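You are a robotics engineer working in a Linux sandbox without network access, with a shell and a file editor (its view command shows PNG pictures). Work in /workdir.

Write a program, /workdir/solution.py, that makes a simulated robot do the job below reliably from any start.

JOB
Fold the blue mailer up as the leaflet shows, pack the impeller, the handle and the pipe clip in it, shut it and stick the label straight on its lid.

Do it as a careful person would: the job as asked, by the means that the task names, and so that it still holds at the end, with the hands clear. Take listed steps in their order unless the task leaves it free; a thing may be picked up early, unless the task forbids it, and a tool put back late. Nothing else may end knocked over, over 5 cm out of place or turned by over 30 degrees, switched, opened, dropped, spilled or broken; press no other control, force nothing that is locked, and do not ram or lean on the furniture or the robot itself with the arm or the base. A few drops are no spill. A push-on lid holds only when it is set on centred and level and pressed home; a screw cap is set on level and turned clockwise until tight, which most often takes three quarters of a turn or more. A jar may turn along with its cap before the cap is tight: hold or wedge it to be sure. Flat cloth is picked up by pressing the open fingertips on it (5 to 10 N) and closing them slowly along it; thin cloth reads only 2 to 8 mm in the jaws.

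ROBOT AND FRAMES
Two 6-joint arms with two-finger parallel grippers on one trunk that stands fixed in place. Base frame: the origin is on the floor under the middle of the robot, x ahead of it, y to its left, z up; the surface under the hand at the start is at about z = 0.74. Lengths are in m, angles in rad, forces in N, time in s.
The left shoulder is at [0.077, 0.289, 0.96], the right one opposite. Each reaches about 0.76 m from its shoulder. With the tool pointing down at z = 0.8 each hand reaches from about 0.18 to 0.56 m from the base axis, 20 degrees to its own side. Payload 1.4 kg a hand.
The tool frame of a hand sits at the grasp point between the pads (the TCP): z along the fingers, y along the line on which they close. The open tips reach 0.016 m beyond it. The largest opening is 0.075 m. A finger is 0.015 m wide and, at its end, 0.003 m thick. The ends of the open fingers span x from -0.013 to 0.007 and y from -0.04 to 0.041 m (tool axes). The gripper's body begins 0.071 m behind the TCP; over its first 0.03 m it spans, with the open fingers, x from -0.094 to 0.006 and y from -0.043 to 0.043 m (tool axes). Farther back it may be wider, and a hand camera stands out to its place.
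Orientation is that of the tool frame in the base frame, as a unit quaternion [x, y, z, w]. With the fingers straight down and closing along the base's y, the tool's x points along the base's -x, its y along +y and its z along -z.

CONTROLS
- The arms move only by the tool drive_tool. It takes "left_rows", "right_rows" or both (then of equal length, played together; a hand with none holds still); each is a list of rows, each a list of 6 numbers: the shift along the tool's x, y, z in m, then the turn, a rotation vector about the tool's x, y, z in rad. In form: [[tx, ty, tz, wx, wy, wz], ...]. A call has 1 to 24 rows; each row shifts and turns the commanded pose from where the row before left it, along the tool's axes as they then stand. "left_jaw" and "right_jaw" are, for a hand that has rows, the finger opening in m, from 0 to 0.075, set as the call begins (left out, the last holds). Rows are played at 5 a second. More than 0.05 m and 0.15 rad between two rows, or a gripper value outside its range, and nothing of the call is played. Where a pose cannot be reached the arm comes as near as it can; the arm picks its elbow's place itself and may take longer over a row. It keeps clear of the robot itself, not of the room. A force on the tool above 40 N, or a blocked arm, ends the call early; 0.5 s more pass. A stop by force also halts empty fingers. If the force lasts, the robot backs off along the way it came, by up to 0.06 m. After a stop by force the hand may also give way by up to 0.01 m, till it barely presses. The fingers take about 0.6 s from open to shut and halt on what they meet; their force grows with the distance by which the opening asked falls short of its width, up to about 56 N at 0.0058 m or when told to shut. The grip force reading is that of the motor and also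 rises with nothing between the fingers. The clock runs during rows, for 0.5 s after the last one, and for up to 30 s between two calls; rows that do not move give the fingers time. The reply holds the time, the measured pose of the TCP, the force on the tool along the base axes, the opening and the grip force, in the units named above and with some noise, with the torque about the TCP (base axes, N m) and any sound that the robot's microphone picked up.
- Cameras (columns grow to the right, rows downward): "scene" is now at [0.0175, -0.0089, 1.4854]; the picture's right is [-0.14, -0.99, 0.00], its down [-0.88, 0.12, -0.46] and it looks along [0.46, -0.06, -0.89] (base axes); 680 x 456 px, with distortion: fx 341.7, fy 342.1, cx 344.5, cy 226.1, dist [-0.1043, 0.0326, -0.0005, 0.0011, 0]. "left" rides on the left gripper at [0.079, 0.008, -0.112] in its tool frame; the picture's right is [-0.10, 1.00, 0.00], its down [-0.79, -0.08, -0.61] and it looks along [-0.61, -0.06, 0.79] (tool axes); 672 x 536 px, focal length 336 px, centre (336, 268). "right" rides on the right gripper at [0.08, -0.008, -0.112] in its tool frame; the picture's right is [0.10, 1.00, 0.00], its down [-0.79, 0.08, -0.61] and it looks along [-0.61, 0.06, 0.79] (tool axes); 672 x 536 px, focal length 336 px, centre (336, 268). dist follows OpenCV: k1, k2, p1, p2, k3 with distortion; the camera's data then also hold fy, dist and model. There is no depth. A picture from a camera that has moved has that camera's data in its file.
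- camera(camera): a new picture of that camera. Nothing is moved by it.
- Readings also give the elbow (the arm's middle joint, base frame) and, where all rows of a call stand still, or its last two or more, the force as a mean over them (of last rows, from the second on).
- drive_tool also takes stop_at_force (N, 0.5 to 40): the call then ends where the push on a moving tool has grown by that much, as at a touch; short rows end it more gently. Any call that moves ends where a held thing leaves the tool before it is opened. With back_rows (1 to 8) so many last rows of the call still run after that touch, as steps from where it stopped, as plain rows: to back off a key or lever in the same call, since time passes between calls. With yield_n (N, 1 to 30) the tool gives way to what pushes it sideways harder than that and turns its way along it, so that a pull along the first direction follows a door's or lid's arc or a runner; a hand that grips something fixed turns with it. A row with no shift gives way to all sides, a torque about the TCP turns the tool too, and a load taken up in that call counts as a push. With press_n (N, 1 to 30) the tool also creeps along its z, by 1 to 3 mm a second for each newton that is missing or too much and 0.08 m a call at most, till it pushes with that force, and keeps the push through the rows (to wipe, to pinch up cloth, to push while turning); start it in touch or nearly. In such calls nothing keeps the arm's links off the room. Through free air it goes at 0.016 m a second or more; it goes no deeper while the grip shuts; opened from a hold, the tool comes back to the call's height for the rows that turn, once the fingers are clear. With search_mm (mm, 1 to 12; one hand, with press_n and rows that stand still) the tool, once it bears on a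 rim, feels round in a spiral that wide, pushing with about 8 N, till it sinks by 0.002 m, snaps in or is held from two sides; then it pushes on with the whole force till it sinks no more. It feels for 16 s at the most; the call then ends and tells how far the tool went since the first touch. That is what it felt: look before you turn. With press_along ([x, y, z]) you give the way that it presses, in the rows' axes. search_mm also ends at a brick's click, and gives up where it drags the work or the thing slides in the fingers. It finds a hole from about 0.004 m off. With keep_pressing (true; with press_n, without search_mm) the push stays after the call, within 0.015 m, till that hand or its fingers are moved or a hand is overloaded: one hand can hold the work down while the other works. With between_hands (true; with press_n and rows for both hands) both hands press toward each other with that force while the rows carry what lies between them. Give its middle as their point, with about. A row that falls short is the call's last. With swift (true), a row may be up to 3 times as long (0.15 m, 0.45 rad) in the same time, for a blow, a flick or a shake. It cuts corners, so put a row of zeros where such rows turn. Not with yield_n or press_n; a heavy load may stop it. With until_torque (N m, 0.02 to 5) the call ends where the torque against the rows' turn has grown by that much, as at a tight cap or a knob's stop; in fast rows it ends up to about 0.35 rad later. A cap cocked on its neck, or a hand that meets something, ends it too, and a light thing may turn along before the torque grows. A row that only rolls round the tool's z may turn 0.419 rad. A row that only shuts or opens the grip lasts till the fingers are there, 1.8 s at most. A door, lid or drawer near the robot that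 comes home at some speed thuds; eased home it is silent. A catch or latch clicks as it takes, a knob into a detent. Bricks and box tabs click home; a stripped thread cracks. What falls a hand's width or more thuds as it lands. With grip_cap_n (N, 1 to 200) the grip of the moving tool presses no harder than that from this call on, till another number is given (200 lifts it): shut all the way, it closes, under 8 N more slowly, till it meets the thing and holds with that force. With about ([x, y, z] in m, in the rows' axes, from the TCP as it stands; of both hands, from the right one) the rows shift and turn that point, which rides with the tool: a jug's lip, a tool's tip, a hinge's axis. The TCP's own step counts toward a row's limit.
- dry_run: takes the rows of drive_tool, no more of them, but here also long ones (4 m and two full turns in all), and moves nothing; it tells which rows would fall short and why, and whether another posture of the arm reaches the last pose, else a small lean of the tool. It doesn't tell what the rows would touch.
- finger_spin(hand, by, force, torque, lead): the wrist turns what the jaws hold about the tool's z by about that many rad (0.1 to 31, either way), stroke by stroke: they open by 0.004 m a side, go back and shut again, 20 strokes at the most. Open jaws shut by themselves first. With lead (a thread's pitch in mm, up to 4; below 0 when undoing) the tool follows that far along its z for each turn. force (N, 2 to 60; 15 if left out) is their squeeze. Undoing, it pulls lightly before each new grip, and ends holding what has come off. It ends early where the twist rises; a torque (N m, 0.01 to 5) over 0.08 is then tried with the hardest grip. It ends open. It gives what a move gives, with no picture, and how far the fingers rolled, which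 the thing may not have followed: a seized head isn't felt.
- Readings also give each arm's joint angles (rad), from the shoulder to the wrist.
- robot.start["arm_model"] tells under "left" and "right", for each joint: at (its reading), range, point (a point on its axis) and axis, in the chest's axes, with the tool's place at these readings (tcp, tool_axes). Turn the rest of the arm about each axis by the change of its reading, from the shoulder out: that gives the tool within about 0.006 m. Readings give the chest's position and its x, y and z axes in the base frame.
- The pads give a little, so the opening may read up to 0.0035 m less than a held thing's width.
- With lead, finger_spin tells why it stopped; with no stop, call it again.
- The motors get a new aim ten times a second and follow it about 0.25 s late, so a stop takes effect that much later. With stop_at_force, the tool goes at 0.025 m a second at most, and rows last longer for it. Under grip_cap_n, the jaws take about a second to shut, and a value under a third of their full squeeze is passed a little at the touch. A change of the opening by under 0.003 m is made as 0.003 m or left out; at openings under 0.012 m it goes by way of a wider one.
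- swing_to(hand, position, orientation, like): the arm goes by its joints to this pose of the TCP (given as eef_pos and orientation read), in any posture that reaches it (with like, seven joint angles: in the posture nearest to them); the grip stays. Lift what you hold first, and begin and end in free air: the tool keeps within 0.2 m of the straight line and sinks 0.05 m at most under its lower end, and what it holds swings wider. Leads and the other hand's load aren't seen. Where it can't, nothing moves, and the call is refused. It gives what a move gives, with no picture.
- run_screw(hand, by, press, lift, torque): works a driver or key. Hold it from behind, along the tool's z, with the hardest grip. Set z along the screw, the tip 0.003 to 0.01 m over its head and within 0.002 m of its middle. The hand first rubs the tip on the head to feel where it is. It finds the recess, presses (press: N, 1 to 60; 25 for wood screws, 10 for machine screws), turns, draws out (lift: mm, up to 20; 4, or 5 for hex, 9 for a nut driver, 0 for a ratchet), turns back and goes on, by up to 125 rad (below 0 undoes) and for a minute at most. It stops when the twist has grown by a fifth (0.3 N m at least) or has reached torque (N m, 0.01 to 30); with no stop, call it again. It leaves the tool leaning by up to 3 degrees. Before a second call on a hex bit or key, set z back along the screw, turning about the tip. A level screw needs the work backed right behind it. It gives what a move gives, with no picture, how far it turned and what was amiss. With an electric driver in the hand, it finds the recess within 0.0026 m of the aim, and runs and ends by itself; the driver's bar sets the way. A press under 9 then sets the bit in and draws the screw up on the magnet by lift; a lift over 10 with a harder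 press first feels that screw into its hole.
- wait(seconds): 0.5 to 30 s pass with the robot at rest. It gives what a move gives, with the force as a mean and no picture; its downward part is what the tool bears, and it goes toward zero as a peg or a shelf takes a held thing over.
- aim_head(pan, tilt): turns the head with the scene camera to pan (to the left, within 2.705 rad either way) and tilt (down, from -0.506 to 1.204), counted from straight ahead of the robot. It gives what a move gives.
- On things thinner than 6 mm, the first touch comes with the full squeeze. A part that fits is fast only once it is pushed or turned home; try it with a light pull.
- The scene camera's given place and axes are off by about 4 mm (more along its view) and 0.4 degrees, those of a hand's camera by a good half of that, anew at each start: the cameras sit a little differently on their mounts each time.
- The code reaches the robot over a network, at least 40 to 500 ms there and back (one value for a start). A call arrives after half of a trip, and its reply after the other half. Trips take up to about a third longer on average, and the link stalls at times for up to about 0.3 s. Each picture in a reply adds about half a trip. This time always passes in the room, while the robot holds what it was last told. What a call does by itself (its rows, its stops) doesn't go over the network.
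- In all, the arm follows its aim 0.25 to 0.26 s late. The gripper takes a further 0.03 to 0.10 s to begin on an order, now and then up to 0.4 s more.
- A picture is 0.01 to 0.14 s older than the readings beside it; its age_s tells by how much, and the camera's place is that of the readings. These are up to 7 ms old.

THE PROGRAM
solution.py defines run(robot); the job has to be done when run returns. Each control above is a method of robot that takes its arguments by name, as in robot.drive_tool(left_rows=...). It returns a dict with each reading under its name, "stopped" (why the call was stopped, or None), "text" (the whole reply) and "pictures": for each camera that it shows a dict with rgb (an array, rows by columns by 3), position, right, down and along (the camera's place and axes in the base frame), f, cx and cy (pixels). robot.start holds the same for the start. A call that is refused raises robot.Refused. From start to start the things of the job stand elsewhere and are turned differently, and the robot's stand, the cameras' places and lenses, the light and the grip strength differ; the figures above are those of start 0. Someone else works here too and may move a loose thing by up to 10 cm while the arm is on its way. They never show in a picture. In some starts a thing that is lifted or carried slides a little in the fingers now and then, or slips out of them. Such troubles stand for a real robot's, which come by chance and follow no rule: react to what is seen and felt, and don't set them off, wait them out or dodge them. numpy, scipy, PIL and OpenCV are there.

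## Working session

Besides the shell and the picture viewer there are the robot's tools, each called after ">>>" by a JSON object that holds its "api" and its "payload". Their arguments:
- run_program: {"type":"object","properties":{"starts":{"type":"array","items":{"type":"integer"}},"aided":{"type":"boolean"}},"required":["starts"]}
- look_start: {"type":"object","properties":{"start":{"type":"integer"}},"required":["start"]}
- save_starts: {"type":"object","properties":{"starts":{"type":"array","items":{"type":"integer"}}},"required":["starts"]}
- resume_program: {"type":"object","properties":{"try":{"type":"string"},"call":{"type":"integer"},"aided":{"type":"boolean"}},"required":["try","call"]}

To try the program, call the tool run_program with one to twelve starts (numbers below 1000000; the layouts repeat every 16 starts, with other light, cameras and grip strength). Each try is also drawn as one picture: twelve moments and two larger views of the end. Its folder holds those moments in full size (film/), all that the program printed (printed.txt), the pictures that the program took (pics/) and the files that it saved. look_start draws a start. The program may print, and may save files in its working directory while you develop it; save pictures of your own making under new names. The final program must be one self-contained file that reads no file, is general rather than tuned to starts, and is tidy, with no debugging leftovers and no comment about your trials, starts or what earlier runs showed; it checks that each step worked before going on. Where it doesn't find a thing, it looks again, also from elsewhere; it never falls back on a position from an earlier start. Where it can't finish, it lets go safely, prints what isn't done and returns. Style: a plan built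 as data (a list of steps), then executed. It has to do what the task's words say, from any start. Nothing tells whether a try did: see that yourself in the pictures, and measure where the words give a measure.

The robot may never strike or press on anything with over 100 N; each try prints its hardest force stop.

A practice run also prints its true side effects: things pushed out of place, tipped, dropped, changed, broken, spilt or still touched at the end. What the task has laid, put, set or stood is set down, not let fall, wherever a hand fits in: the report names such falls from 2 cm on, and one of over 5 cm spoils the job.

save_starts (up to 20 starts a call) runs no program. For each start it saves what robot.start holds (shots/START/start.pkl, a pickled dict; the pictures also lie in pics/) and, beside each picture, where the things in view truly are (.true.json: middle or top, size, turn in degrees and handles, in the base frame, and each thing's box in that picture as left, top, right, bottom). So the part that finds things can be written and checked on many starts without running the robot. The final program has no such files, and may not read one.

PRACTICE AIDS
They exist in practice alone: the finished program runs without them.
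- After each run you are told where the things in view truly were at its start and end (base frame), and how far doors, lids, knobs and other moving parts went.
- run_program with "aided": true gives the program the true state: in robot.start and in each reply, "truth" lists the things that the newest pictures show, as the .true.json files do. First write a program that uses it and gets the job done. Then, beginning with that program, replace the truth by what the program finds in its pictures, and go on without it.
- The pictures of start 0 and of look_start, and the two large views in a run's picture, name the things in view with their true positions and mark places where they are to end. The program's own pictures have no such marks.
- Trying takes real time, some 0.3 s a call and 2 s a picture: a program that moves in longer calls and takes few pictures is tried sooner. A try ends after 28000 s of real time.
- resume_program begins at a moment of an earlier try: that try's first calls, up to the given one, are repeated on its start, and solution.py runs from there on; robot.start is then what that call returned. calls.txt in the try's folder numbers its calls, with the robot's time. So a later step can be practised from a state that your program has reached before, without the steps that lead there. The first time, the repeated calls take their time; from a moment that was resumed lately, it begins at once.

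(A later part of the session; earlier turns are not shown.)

```bash
cd /workdir/src; ls -la; wc -l [a-y]_*.py; cat e_rig.py
```

```text
total 200
drwxr-xr-x 3 agent agent  4096 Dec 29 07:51 .
drwxr-xr-x 9 agent agent  4096 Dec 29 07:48 ..
-rw-r--r-- 1 agent agent  2523 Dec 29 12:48 a_geom.py
-rw-r--r-- 1 agent agent  9575 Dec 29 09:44 b_arm.py
-rw-r--r-- 1 agent agent  4486 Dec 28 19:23 c_model.py
-rw-r--r-- 1 agent agent 19713 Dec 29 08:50 d_track.py
-rw-r--r-- 1 agent agent  9340 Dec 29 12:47 d_xfind.py
-rw-r--r-- 1 agent agent 11312 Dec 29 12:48 e_rig.py
-rw-r--r-- 1 agent agent 28811 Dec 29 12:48 f_fold.py
-rw-r--r-- 1 agent agent  9800 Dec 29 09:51 g_parts.py
-rw-r--r-- 1 agent agent 10213 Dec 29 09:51 g_shove.py
-rw-r--r-- 1 agent agent  7881 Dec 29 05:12 h_shut.py
-rw-r--r-- 1 agent agent 10693 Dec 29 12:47 i_label.py
-rw-r--r-- 1 agent agent  7446 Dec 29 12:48 j_plan.py
-rwxr-xr-x 1 agent agent   270 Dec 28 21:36 lg.sh
-rw-r--r-- 1 agent agent     0 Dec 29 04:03 log.txt
-rwxr-xr-x 1 agent agent   982 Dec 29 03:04 mk.py
-rw-r--r-- 1 agent agent  5989 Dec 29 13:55 mock.py
-rwxr-xr-x 1 agent agent  1379 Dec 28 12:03 rect.py
-rwxr-xr-x 1 agent agent  1288 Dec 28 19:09 sh.py
-rw-r--r-- 1 agent agent  1020 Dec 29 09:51 strip.py
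drwxr-xr-x 2 agent agent  4096 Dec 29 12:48 x
-rw-r--r-- 1 agent agent  7597 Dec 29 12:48 z_dev.py
    95 a_geom.py
   183 b_arm.py
    94 c_model.py
   394 d_track.py
   173 d_xfind.py
   222 e_rig.py
   613 f_fold.py
   218 g_parts.py
   189 g_shove.py
   181 h_shut.py
   206 i_label.py
   173 j_plan.py
  2741 total
# ---------------------------------------------------------------- the robot

EASE = 0.85


class Rig:
    """The robot's controls in terms of true fingertip poses, and what is known of the scene."""

    def __init__(self, robot):
        self.robot = robot
        self.arms = {hand: Arm(hand, robot.start) for hand in HANDS}
        self.mailer = Tracker(self.arms)
        self.parts, self.label = make_parts(), make_label()
        self.clicks = self.back_keeps = 0
        self.home = self.taken_from = self.pinch = None

    def call(self, control, **arguments):
        try:
            reply = getattr(self.robot, control)(**arguments)
        except self.robot.Refused as refusal:
            raise Trouble(f"{control} was refused: {refusal}") from None
        self.clicks += sum(line.count("click") for line in reply["text"].split("\n") if line.startswith("heard"))
        if "left_joint angles" in reply:
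            for arm in self.arms.values():
                arm.read(reply)
            self.mailer.follow_holder()
        return reply

    def wait(self, seconds):
        self.call("wait", seconds=float(seconds))

    @property
    def free_hands(self):
        return ("left",) if self.pinch else HANDS

    def picture(self, camera, *hulls):
        view = View(camera, self.call("camera", camera=camera)["pictures"][camera])
        self.mailer.prepare(view, *hulls)
        return view

    def look(self, camera, *hulls):
        """Fit the mailer to a new picture, but for the hulls. Where that surprises, make sure that nobody has moved it."""
        mailer, view = self.mailer, self.picture(camera, *hulls)
        kept, frame = (mailer.x.copy(), mailer.cov.copy()), mailer.frame
        centre = carry(inverse(view.pose), frame[:3, 3])
        _, match = mailer.update(view)
        jump = np.linalg.norm(carry(view.pose, centre) - mailer.frame[:3, 3])
        self.odd=(jump,mailer.agreement(view),match.sum(),len(match))
        if not mailer.holder and (jump > 0.012 or mailer.agreement(view) < 0.87 or match.sum() < 0.55 * len(match)):
            mailer.x, mailer.cov = kept
            self.check_place(*hulls)
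            mailer.update(view)
            if mailer.agreement(view) < 0.65:
                raise Trouble("the mailer isn't where it should be")

    def check_place(self, *hulls):
        """See with the head's camera whether the mailer still stands where it should."""
        mailer, view = self.mailer, self.picture("scene", *hulls)
        kept, frame, before = (mailer.x.copy(), mailer.cov.copy()), mailer.frame, mailer.overlap(view)[0]
        mailer.search_near(view)
        shift, turned = off_by(frame, mailer.frame)
        self.show(f"  check {shift:.0f} {turned:.0f} {before:.0f} {mailer.overlap(view)[0]:.0f} {mailer.agreement(view):.2f}")
        if (shift < 10 and turned < 4) or mailer.overlap(view)[0] < max(before, 20) + 60:
            mailer.x, mailer.cov = kept
            mailer.place_camera(view)
        elif shift > 20:
            raise Trouble("the mailer has been moved")

    def find_again(self, *bounds):
        if self.mailer.search_near(self.picture("scene"), *bounds) < 0.8:
            raise Trouble("the mailer isn't where it should be")

    def measure(self, name, likely, low, high, *cameras):
        """A crease's angle in degrees, from the first of the cameras that sees its panel well."""
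        self.mailer.expect(name, likely, 10)
        for camera in cameras:
            if self.mailer.find(self.picture(camera), name, low, high) >= 8 and self.mailer.doubt(name) < 2:
                return self.mailer.angle(name)
        return None

    def is_home(self, mm, degrees):
        """Whether the mailer stands that near the place to which it was last taken."""
        x, y, yaw = self.home
        return np.all(np.less(off_by(self.mailer.frame, pose((x, y, TABLE), about("z", yaw))), (mm, degrees)))

    def spot(self, hand, x, y, z, *attitude):
        """A pose in the mailer's frame, with y counted toward the hand's own side."""
        return self.at(x, SIGN[hand] * y, z, aim(hand, *attitude))

    def at(self, x, y, z, axes):
        """A pose given in the mailer's frame, in millimetres."""
        return self.mailer.frame @ pose(np.array([x, y, z]) * MM, axes)

    def along(self, x, y, z):
        return self.mailer.frame[:3, :3] @ np.array([x, y, z], float)

    def where(self, hand):
        """The fingertips in the mailer's frame, in millimetres."""
        return carry(inverse(self.mailer.frame), self.arms[hand].tip[:3, 3]) / MM

    def room(self, hand, path, jaw, *obstacles):
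        """How much room (m) the arm has along a path, to its joints' ends, the robot and the obstacles.

        Each obstacle gives its distances from points while the hand is at the k-th pose.
        Returns the least room up to each pose."""
        arm, other, q, least, out = self.arms[hand], self.arms[OTHER[hand]], None, 0.03, []
        theirs, their_radii = other.balls(other.wanted, other.jaw)
        for k, target in enumerate(path):
            q = arm.posture(target, q)
            if q is None:
                break
            middles, radii = arm.balls(q, jaw * MM)
            plinth = np.linalg.norm(np.maximum(middles[:, ::2] - PLINTH, 0), axis=1) - 0.012
            gaps = [plinth, (cdist(middles, theirs) - their_radii).min(1) - 0.012, middles[:, 2] - TABLE + 0.01]
            gaps += [obstacle(middles, k) for obstacle in obstacles]
            least = min(least, np.min(gaps - radii), np.abs(arm.limits.T - q).min() / 10 - 0.006)
            out.append(least)
            if least < 0:
                break
        return np.array(out + [-1] * (len(path) - len(out)))

    def travel(self, hand, target, **options):
        """Go to a pose by the joints."""
        arm = self.arms[hand]
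        q = arm.posture(target)
        if q is None:
            raise Trouble(f"the {hand} hand can't reach {np.round(target[:3, 3], 3).tolist()}")
        steps = np.linspace(arm.wanted, q, 2 + int(np.abs(q - arm.wanted).max() / 0.1))[1:]
        self.move(hand, [arm.chain(k + arm.offset)[0] @ TIP for k in steps], step=60, swing=12, **options)

    def play(self, commands, rest, options):
        """Send joint commands to the arms as rows, followed by rest rows that stand still."""
        rows = {hand: [] for hand in commands}
        for k in range(max(map(len, commands.values())) + rest):
            ends = {hand: (self.arms[hand].sent, qs[min(k, len(qs) - 1)]) for hand, qs in commands.items()}
            steps = [self.arms[hand].step(*ends[hand]) for hand in ends]
            n = 1 + int(max(max(np.linalg.norm(s[:3]) / 0.045, np.linalg.norm(s[3:]) / 0.135) for s in steps))
            for hand, (a, b) in ends.items():
                qs = np.linspace(a, b, n + 1)
                rows[hand] += [self.arms[hand].step(*pair).tolist() for pair in zip(qs, qs[1:])]
                self.arms[hand].sent = b
        for k in range(0, len(rows[hand]), 24):
            reply = self.call("drive_tool", **{hand + "_rows": rows[hand][k:k + 24] for hand in rows}, **options)
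            if reply["stopped"]:
                self.take_up(list(rows), reply["stopped"])
                kind = Slipped if "left the tool" in reply["text"] else Blocked if "blocked" in reply["stopped"] else Trouble
                raise kind(f"the move was cut short: {reply['stopped']}")
            if "out of reach" in reply["text"]:
                for hand in rows:
                    self.rebase(hand)
                short = max(map(float, re.findall(r"short by ([\d.]+) m", reply["text"])), default=0)
                if short > 0.015 or k + 24 < len(rows[hand]):
                    raise Trouble("a pose is out of reach")

    def take_up(self, moved, reason):
        """After a stop, give a resting arm its command again, with less push if the stop was its doing."""
        for hand in moved:
            self.arms[hand].resync()
        if len(moved) == 1:
            idle = self.arms[OTHER[moved[0]]]
            ease = idle.load * (1 - EASE) * (f"({idle.hand} hand)" in reason)
            kept, idle.sent, idle.load = idle.sent - ease, idle.q.copy(), idle.load - ease
            self.play({idle.hand: [kept]}, 1, {})

    def rebase(self, hand):
        """Give the arm its command anew as a pose, so that no error of the rows before lives on."""
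        arm = self.arms[hand]
        arm.resync()
        arm.lag_up, arm.lag_down = LAG_UP, LAG_DOWN
        tool = arm.chain(arm.q)[0]
        with suppress(Trouble):
            self.call("swing_to", hand=hand, position=tool[:3, 3].tolist(), like=np.insert(arm.q, 2, 0).tolist(),
                      orientation=Rotation.from_matrix(tool[:3, :3]).as_quat().tolist())

    def move(self, hand, targets, force=(0, 0, 0), step=25, swing=6, jaw=None, settle=0, rest=2, contact=TIP,
             loaded=False, **options):
        """Take the fingertips through the targets, step mm and swing degrees a row.

        force is the push of the fingertips (one, or one for each target); settle is how often a
        remaining miss is corrected. Unless the hand is loaded, card that leaves the fingers is no trouble;
        nor is a block at the very end, which is met with less push."""
        arm = self.arms[hand]
        targets = targets if isinstance(targets, list) else [targets]
        path, forces = [arm.goal], []
        for target, push in zip(targets, np.broadcast_to(force, (len(targets), 3))):
            piece = between(path[-1], target, step * MM, swing * DEG)
            path += piece
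            forces += [push] * len(piece)
        if jaw is not None:
            options[hand + "_jaw"] = jaw * MM
        before, path = arm.q, path[1:]
        for again in (True, True, True, False):
            try:
                self.play({hand: arm.commands(path, forces, contact)}, rest, options)
                break
            except (Slipped, Blocked) as halt:
                gaps = [np.linalg.norm((place - arm.tip)[:3, 3]) for place in path]
                is_stuck = isinstance(halt, Blocked) and f"({hand} hand)" in str(halt)
                if not again or (loaded and isinstance(halt, Slipped)) or (is_stuck and gaps[-1] > 25 * MM):
                    raise
                k = np.argmin(gaps)
                path, forces = path[k:], np.multiply(forces[k:], EASE if is_stuck else 1)
        self.trim(hand, path[-1], forces[-1], before, settle)
        if settle and not np.any(force) and arm.has_strayed():
            self.show(f"  strayed {hand} {(arm.sent-arm.load-arm.q)*1e3} {(arm.tip-path[-1])[:3,3]*1e3}")
            self.rebase(hand)
            before = arm.q
            self.play({hand: arm.commands(path[-1:], forces[-1:])}, 1, {})
            self.trim(hand, path[-1], forces[-1], before, 4)
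            self.show(f"  trimmed {(arm.tip-path[-1])[:3,3]*1e3}")

    def trim(self, hand, target, force, before, times):
        """Correct the miss that is left after a move from the joint readings before."""
        arm = self.arms[hand]
        for _ in range(times):
            if np.linalg.norm((arm.tip - target)[:3, 3]) < 0.9 * MM:
                break
            arm.learn(before)
            before = arm.q
            self.play({hand: arm.commands([target], [force])}, 1, {})
```

```bash
cd /workdir/src; cat i_label.py j_plan.py
```

```text
# ---------------------------------------------------------------- the label

LIP = 30.3
LABEL_HOME = pose(np.array([-42.5, -17, LID_TOP]) * MM)
FAR_EDGE = np.array([LABEL_LONG * MM, 0, 0])


class Pinch:
    """The right hand's hold on a front corner of the label: which corner, and how the hand comes to it."""

    def __init__(self, corner, skew, flip, rise):
        self.corner, self.rise, self.last_rise = corner, rise, rise
        self.reach = min(18, 21 * cos(rise))
        self.jaw = min(75, 2 * (self.reach * sin(rise) + 15) / cos(rise))
        self.on_lip = pose((-self.reach * MM, corner * 42 * MM, 0), about("z", skew) @ about("y", 90) @ about("z", 90 * flip))

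    def place(self, label, rise, back=0):
        """The fingertips' pose with the label's lip bent up by rise degrees."""
        return label @ pose((LIP * MM, 0, 0), about("y", rise)) @ self.on_lip @ pose((0, 0, -back * MM))

    def lookout(self, label):
        """A pose over the pinch from which the hand's camera sees the whole label."""
        axes = self.place(label, self.rise)[:3, :3]
        return pose(carry(label, FAR_EDGE / 2) + axes @ (0.005, 0.085 * np.sign(axes[2, 1]), -0.06), axes)

    def peel(self, label):
        """The way that prises the corner up and draws the label off sideways."""
        hinge = np.array([0, self.corner * 30 * MM, 0])
        return [self.place(label @ pose(np.array([0, -self.corner * inward, up]) * MM)
                           @ pivot(hinge, (self.corner * roll * DEG, 0, 0)), self.rise)
                for inward, up, roll in ((0, 2, 20), (6, 20, 20), (15, 45, 10), (20, 80, 0))]

    def hull(self, tip):
        """Corners round the held label, however it droops."""
        lip = tip @ inverse(self.on_lip)
        corners = np.c_[oblong(-LIP - 5, LABEL_LONG - LIP + 5, LABEL_WIDE / 2 + 8), np.zeros(4)] * MM
        return np.vstack([carry(lip @ pose(axes=about("y", bend)), corners) for bend in (-25, 25)])

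    def lay(self, home, slope, rise, up=0):
        """The fingertips' pose with the label's far edge at its place, and the label sloping up from it."""
        return self.place(raised(home, up) @ pivot(FAR_EDGE, (0, slope * DEG, 0)), rise - slope)


def plan_pinch(rig, home):
    """The pinch, and the lip's rise on the lid, that leave the right arm most room at both ends."""
    label, options = rig.label.pose, []
    for corner, skew, flip in product((1, -1), (0, -15, 15, -30, -45), (-1, 1)):
        ends = [[], []]
        for rise in (30, 45, 60):
            pinch = Pinch(corner, skew, flip, rise)
            path = [pinch.place(label, rise, 25), pinch.place(label, rise), *pinch.peel(label)]
            room = rig.room("right", path, pinch.jaw, partial(to_feeder, rig))[-1]
            ends[0].append((min(room, 0.012) - rise * 1e-4, rise, pinch))
            path = [pinch.lay(home, rise, rise, 40), pinch.lay(home, 16, rise), pinch.lay(home, 16, rise) @ pose((0, 0, -0.045))]
            ends[1].append((min(rig.room("right", path, 14)[-1], 0.012) - rise * 1e-4, rise))
        (first, _, pinch), (second, rise) = max(ends[0]), max(ends[1])
        options.append((min(first, second) - abs(skew) * 5e-5 - 0.001 * (corner < 0), len(options), pinch, rise))
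    room, _, pinch, rise = max(options)
    if room < -0.012:
        raise Trouble("the right hand can't reach the label")
    rig.show(f"pinch {room*1e3:.1f} corner {pinch.corner} rise {pinch.rise} {rise} z {pinch.on_lip[:3,2]*10} x {pinch.on_lip[:3,0]*10}")
    pinch.last_rise = rise
    return pinch


def on_feeder(rig, hand, doubt, least):
    """Whether the hand's camera shows the least share of the label's edge, about so many mm from where it was last seen."""
    found, share = fit_sheet(rig.picture(hand), rig.label.pose, LABEL, (doubt, doubt, 0.8 * doubt, 1.5, 1.5, 1 + doubt / 6))
    rig.show(f"  label {share:.2f} {(inverse(rig.label.pose)@found)[:3,3]*1e3} {turn_of(inverse(rig.label.pose)@found)/DEG}")
    if share > least:
        rig.label.pose = found
    return share > least


def see_label(rig, hand, doubt):
    if not any(on_feeder(rig, hand, doubt * factor, least) for factor, least in ((1, 0.78), (1.8, 0.78), (1, 0.65))):
        raise Trouble("the label isn't where it was")
    return rig.label.pose


def label_miss(rig, hand, slope):
    """How the label's far edge lies off its place on the lid, as a level move in the base frame or None, and its slope."""
    view = rig.picture(hand)
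    rig.mailer.fit(view)
    meant = rig.mailer.frame @ LABEL_HOME @ pose(FAR_EDGE)
    tilted = meant @ pose(axes=about("y", slope))
    found, share = fit_sheet(view, tilted, oblong(-LABEL_LONG, 0, LABEL_WIDE / 2), (7, 7, 2, 4, 1 + slope / 5, 4))
    across = found[:3, 1]
    level = pose((*found[:2, 3], meant[2, 3]), turn(UP * np.arctan2(-across[0], across[1])))
    rig.show(f"  miss {share:.2f} {(inverse(meant)@found)[:3,3]*1e3} {turn_of(inverse(meant)@level)[2]/DEG:.1f} {turn_of(inverse(meant)@found)/DEG} {rig.lab()}")
    return level @ inverse(meant) if share > 0.4 else None, -np.arcsin(found[2, 0]) / DEG


def take_label(rig):
    """Pinch a corner of the label's lip and peel the label off its feeder."""
    hand, arm = "right", rig.arms["right"]
    if rig.pinch or "lid" in rig.mailer.laden:
        return
    step_back(rig)
    fetch(rig)
    find_label(rig)
    pinch, label = plan_pinch(rig, rig.mailer.frame @ LABEL_HOME), rig.label.pose
    is_free = rig.room(hand, [pinch.lookout(label)], pinch.jaw, partial(to_feeder, rig))[-1] > -0.004
    rig.show(f"lookout {is_free}")
    rig.travel(hand, pinch.lookout(label) if is_free else pinch.peel(label)[-1], jaw=pinch.jaw)
    label = see_label(rig, hand, 12)
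    rig.move(hand, [raised(pinch.place(label, pinch.rise, 25), 25), pinch.place(label, pinch.rise, 25)], step=12, settle=1)
    label = see_label(rig, hand, 4)
    rig.move(hand, pinch.place(label, pinch.rise), step=6, settle=4)
    rig.call("camera", camera=hand); rig.show(f"at {carry(inverse(label),arm.tip[:3,3])*1e3} meant {carry(inverse(label),arm.goal[:3,3])*1e3}")
    if np.linalg.norm((arm.tip - arm.goal)[:3, 3]) > 5 * MM:
        raise Trouble("the fingers don't get to the label's lip")
    rig.move(hand, arm.goal, jaw=0, rest=6)
    rig.call("camera", camera=hand); rig.show(f"shut {carry(inverse(label),arm.tip[:3,3])*1e3} {rig.lab()}", hand)
    if arm.jaw > 2.5 * MM:
        raise Trouble("the fingers have shut on more than the label")
    for target, pull in zip(pinch.peel(label), (3, 3, 1, 0)):
        rig.move(hand, target, step=4, swing=4, force=pull * UP, loaded=True)
        rig.call("camera", camera=hand); rig.show(f"peel {(arm.tip-target)[:3,3]*1e3} {rig.lab()}", hand)
        if (target - arm.tip)[2, 3] > 11 * MM:
            raise Trouble("the label doesn't come off its feeder")
    if on_feeder(rig, hand, 5, 0.65):
        raise Trouble("the label has stayed on its feeder")
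    rig.pinch = pinch


def lay_label(rig):
    """Set the label's far edge on the lid, trim its place under the other hand's camera, and lay it down."""
    hand, other, arm, pinch = "right", "left", rig.arms["right"], rig.pinch

    def watch():
        before = rig.mailer.frame
        for camera in (other, hand):
            rig.look(camera, pinch.hull(arm.tip))
        rig.show(f"  watch {off_by(before, rig.mailer.frame)} {rig.odd}")
        if np.any(np.greater(off_by(before, rig.mailer.frame), (15, 6))):
            raise Trouble("the mailer has been moved")

    if not pinch:
        return
    rise = pinch.last_rise
    rig.travel(hand, pinch.lay(rig.mailer.frame @ LABEL_HOME, rise + 12, rise, 45), loaded=True)
    rig.travel(other, rig.at(48, 64, LID_TOP + 150, aim(other, 95, 25)), jaw=0)
    watch()
    home = rig.mailer.frame @ LABEL_HOME
    rig.move(hand, [pinch.lay(home, rise + 12, rise, 8), pinch.lay(home, 30, rise, 2)], step=10, settle=1, loaded=True)
    watch()
    rig.move(other, rig.at(24, 28, LID_TOP + 60, aim(other, 95, 25)))
    for _ in range(4):
        miss, _ = label_miss(rig, other, 28)
        if miss is None or np.all(np.less(off_by(miss @ home, home), (2, 1))):
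            break
        home = inverse(miss) @ pose((arm.tip - arm.goal)[:3, 3] * (1, 1, 0)) @ home
        rig.move(hand, pinch.lay(home, 30, rise, 2), step=4, swing=2, settle=2, loaded=True)
    rig.move(hand, [pinch.lay(home, slope, rise) for slope in (23, 16)], step=3, settle=1, loaded=True)
    rig.show("low")
    hold(rig, other, 28, -20 + pinch.corner * 25, (95, 25, 0), 12, LID_TOP, over=30)
    rig.pinch = None
    rig.mailer.laden.add("lid")
    rig.move(hand, pose(arm.tip[:3, 3], arm.goal[:3, :3]), jaw=12, rest=4)
    rig.move(hand, [arm.goal @ pose((0, 0, -back * MM)) for back in (15, 45)], step=4, force=[-3 * arm.goal[:3, 2], (0, 0, 0)])
    rig.call("camera", camera=hand); rig.show(f"out {rig.lab()}", hand, other)
    let_go(rig, other, 60)
    park(rig, other)
    park(rig, hand)
    if rig.label.search(rig.picture("scene"), rig.label.pose[:2, 3], 0.03, 0.78):
        rig.mailer.laden.remove("lid")
        raise Trouble("the label has stayed on its feeder")


def press_label(rig):
    """Dab the label down all over with the open fingertips, from the far edge to the lip, and the lid with it."""
    hand = "left"

    def inspect():
        rig.travel(hand, rig.at(0, 15, LID_TOP + 70, aim(hand, 95, 25)), jaw=75)
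        rig.mailer.shaken(3, 1.5)
        miss, slope = label_miss(rig, hand, 0)
        if miss is None:
            raise Trouble("the label doesn't show on the lid")
        return inverse(rig.mailer.frame) @ miss @ rig.mailer.frame @ LABEL_HOME, slope

    def dab(x, y, up):
        return rig.mailer.frame @ label @ pose(np.array([x, y, up]) * MM, aim(hand, 30, 20))

    rig.check_place()
    label, slope = inspect()
    for spots in (list(product((76, 45, 15), (20, 0, -20))), [(15, 10)], [(30, 10)]):
        rig.move(hand, dab(*spots[0], 50), jaw=38, settle=1)
        rig.mailer.fit(rig.picture(hand))
        for x, y in spots:
            rig.move(hand, dab(x, y, 14), step=12, settle=1)
            rig.move(hand, [dab(x, y, 2), dab(x, y, 0), dab(x, y, 0)], step=4, force=np.outer((0, 4, 8), -UP), rest=4)
            rig.move(hand, [dab(x, y, up) for up in (0, 0, 0, 3, 14)], step=4, force=np.outer((5, 2, 0, 0, 0), -UP))
            rig.call("camera", camera=hand); rig.show(f"dab", hand)
        rig.move(hand, dab(x, y, 45))
        label, slope = inspect()
        if slope < 0.5:
            break
    park(rig, hand)
    if np.any(np.greater(off_by(label, LABEL_HOME), (15, 5))):
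        raise Trouble("the label doesn't lie straight on the lid")
    if slope > 3:
        raise Trouble("the lid doesn't stay down")


# ---------------------------------------------------------------- the plan

def find_mailer(rig):
    """Search the flat blank all over the table."""
    grid = np.arange(0.22, 0.66, 0.06), np.arange(-0.32, 0.2, 0.06), range(0, 360, 30)
    for pan in (0, -0.25, 0.25):
        rig.call("aim_head", pan=pan, tilt=1.08)
        fit = rig.mailer.relocate(rig.picture("scene"), *grid)
        if fit > 0.85 and rig.mailer.update(rig.picture("scene"))[1].sum() > 100:
            return
    raise Trouble("the mailer is nowhere to be seen")


def find_label(rig):
    """Look for the label with the head's camera, then with the right hand's from several places."""
    if rig.label.search(rig.picture("scene"), (0.38, -0.38), 0.23):
        return
    for x, y in ((0.36, -0.42), (0.36, -0.28), (0.26, -0.36)):
        rig.travel("right", pose((x, y, 0.98), aim("right", 0, 0)), jaw=75)
        if rig.label.search(rig.picture("right"), (x + 0.1, y), (0.2, 0.16)):
            return park(rig, "right")
    raise Trouble("the label is nowhere to be seen")


def look_round(rig):
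    for hand in HANDS:
        park(rig, hand)
    find_mailer(rig)
    find_label(rig)
    for part in rig.parts.values():
        find_part(rig, part)
    rig.show(f"found {rig.label.score:.2f} {[round(float(p.score),2) for p in rig.parts.values()]}")


def step_back(rig):
    for hand in HANDS:
        park(rig, hand)
    rig.look("scene")
    rig.show("back")


def left_of_feeder(rig, least, gap):
    """The nearest y, from least on, that is a gap left of the feeder."""
    corners = np.c_[oblong(OVERHANG, OVERHANG + 120, 60), np.zeros(4)] * MM
    return max(least, carry(rig.label.pose, corners)[:, 1].max() + gap)


def lay_out(rig):
    """Square the flat blank to the robot, near enough for both hands."""
    if rig.mailer.angle("back") < 12:
        shove(rig, 0.325, left_of_feeder(rig, 0.02, 0.26), 0)


def move_on(rig):
    """Make room in front of the blank."""
    if rig.mailer.angle("front") < 40:
        shove(rig, 0.42, left_of_feeder(rig, 0.075, 0.26), 0, (14, 4))


def fetch(rig):
    """Bring the mailer back if it has strayed from its place: by a wall, if one stands free."""
    if rig.home is None or rig.is_home(28, 9):
        return
    if rig.mailer.angle("front") < 40 or rig.mailer.angle("lid") > 30:
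        return shove(rig, *rig.home, (18, 6))
    hand = "left" if rig.mailer.x[1] + rig.home[1] > 0.2 else "right"
    take, leave = (grip_wall, let_wall_go) if rig.mailer.angle("tuck") > 35 else (hold_front, let_front_go)
    park(rig, OTHER[hand])
    rig.travel(hand, rig.spot(hand, -70, 150, 170, 80, 15, 10), jaw=40)
    take(rig, hand)
    carry_box(rig, hand, *rig.home)
    leave(rig, hand)
    park(rig, hand)


def make_way(rig):
    """Make room for the right hand between the blank and the feeder."""
    carry_box(rig, "left", 0.41, min(0.23, left_of_feeder(rig, 0.2, 0.385)))


def turn_to_shut(rig):
    """Turn the box so that both hands reach its lid, clear of the feeder."""
    carry_box(rig, "right", 0.395, left_of_feeder(rig, 0.02, 0.28), 30)


PLAN = [
    ("finding the things", [(look_round,)]),
    *[(f"putting the {name} aside", [(clear_away, name)]) for name in HANDLING],
    ("raising the back wall", [
        (step_back,), (lay_out,), (prise_wing, "left"), (lift_back, "left"), (raise_back, "left")]),
    ("flattening the lid's wing", [(flatten_wing, "left")]),
    ("folding the left side wall", [
        (step_back,), (move_on,), (raise_front, "right"), (hold_front, "right"), (right_back, "left"),
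        (fold_ear, "left", "back"), (fold_ear, "left", "front"), (lift_wall, "left", 137, 18), (right_back, "left"),
        (right_front, "right"), (curl_wall, "left"), (wipe_wall, "left"), (lock_wall, "left")]),
    ("folding the right side wall", [
        (hold_wall, "left"), (let_front_go, "right"), (make_way,),
        (fold_ear, "right", "back"), (fold_ear, "right", "front"), (lift_wall, "right", 90, 15),
        (curl_wall, "right"), (wipe_wall, "right"), (lock_wall, "right")]),
    ("setting the box ready", [
        (let_wall_go, "right"), (park, "right"), (hold_wall, "left"), (carry_box, "left", 0.425, 0.06),
        (let_wall_go, "left"), (step_back,)]),
    *[(f"packing the {name}", [(pack, name)]) for name in HANDLING],
    ("folding the tuck flap and the right wing", [
        (fetch,), (grip_wall, "left"), (fold_tuck, "right"), (fold_wing, "right"), (let_wall_go, "left")]),
    ("folding the left wing", [
        (grip_wall, "right"), (fold_wing, "left"), (park, "left"), (turn_to_shut,), (let_wall_go, "right")]),
    ("shutting the lid", [(pin_box, "right"), (shut_lid, "left"), (unpin_box, "right")]),
    ("laying the label on the lid", [(take_label,), (lay_label,)]),
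    ("pressing the label down", [(press_label,)]),
]
TRIES = 5


# ---------------------------------------------------------------- carrying it out

def withdraw(rig, hand):
    """Put back the part that a hand holds, open it and draw it out the way its fingers point."""
    arm = rig.arms[hand]
    if hand == "left" and rig.taken_from is not None and arm.jaw > 5 * MM:
        height = max(90, (arm.tip[2, 3] - TABLE) / MM)
        rig.move(hand, [pose((*place[:2, 3], TABLE + height * MM), place[:3, :3]) for place in (arm.tip, rig.taken_from)])
        set_down(rig, rig.taken_from)
    if arm.tip[2, 3] < 1.0 and not (hand == "right" and rig.pinch):
        rig.move(hand, arm.tip, jaw=np.clip(arm.jaw / MM + 10, 25, 75), grip_cap_n=200, rest=4)
        rig.move(hand, arm.goal @ pose((0, 0, -0.07)), step=10)
        rig.move(hand, pose((*arm.goal[:2, 3], max(0.97, arm.goal[2, 3])), arm.goal[:3, :3]))


def stand_clear(rig):
    """Let go safely and take both hands out of the way, the one that holds the mailer last."""
    hands = sorted(HANDS, key=lambda hand: hand == rig.mailer.holder)
    rig.mailer.ride(None)
    for action, hand in product((withdraw, park, Rig.rebase), hands):
        with suppress(Trouble):
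            action(rig, hand)
    rig.taken_from = None


def take_stock(rig):
    """See afresh where the mailer is and how its panels stand."""
    mailer = rig.mailer
    for name in CREASES:
        if name not in mailer.settled:
            mailer.expect(name, settles(mailer.angle(name)) if mailer.angle(name) > 100 else mailer.angle(name), 6)
    rig.find_again()
    for hand in rig.free_hands if mailer.angle("back") > 12 else ():
        with suppress(Trouble):
            rig.travel(hand, rig.spot(hand, -20, 170, 215, 80, 5, -15), jaw=75)
            rig.look(hand)
            park(rig, hand)
    rig.show("stock "+" ".join(f"{short(n)}{mailer.angle(n):.0f}/{rig.fresh.get(n,'?')}" for n in CREASES))


def carry_out(rig, plan):
    """Do the stages in turn. After a trouble, let go, look and take the stage up again."""
    for done, (purpose, steps) in enumerate(plan):
        for attempt in range(TRIES):
            try:
                if attempt and done:
                    take_stock(rig)
                    fetch(rig)
                for step, *arguments in steps:
                    step(rig, *arguments)
                break
            except Trouble as trouble:
                print(f"Trouble in {purpose}: {trouble}.")
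                stand_clear(rig)
        else:
            return print("Not done: " + "; ".join(purpose for purpose, _ in plan[done:]) + ".")
    print("The mailer is folded, packed, shut and labelled.")
```

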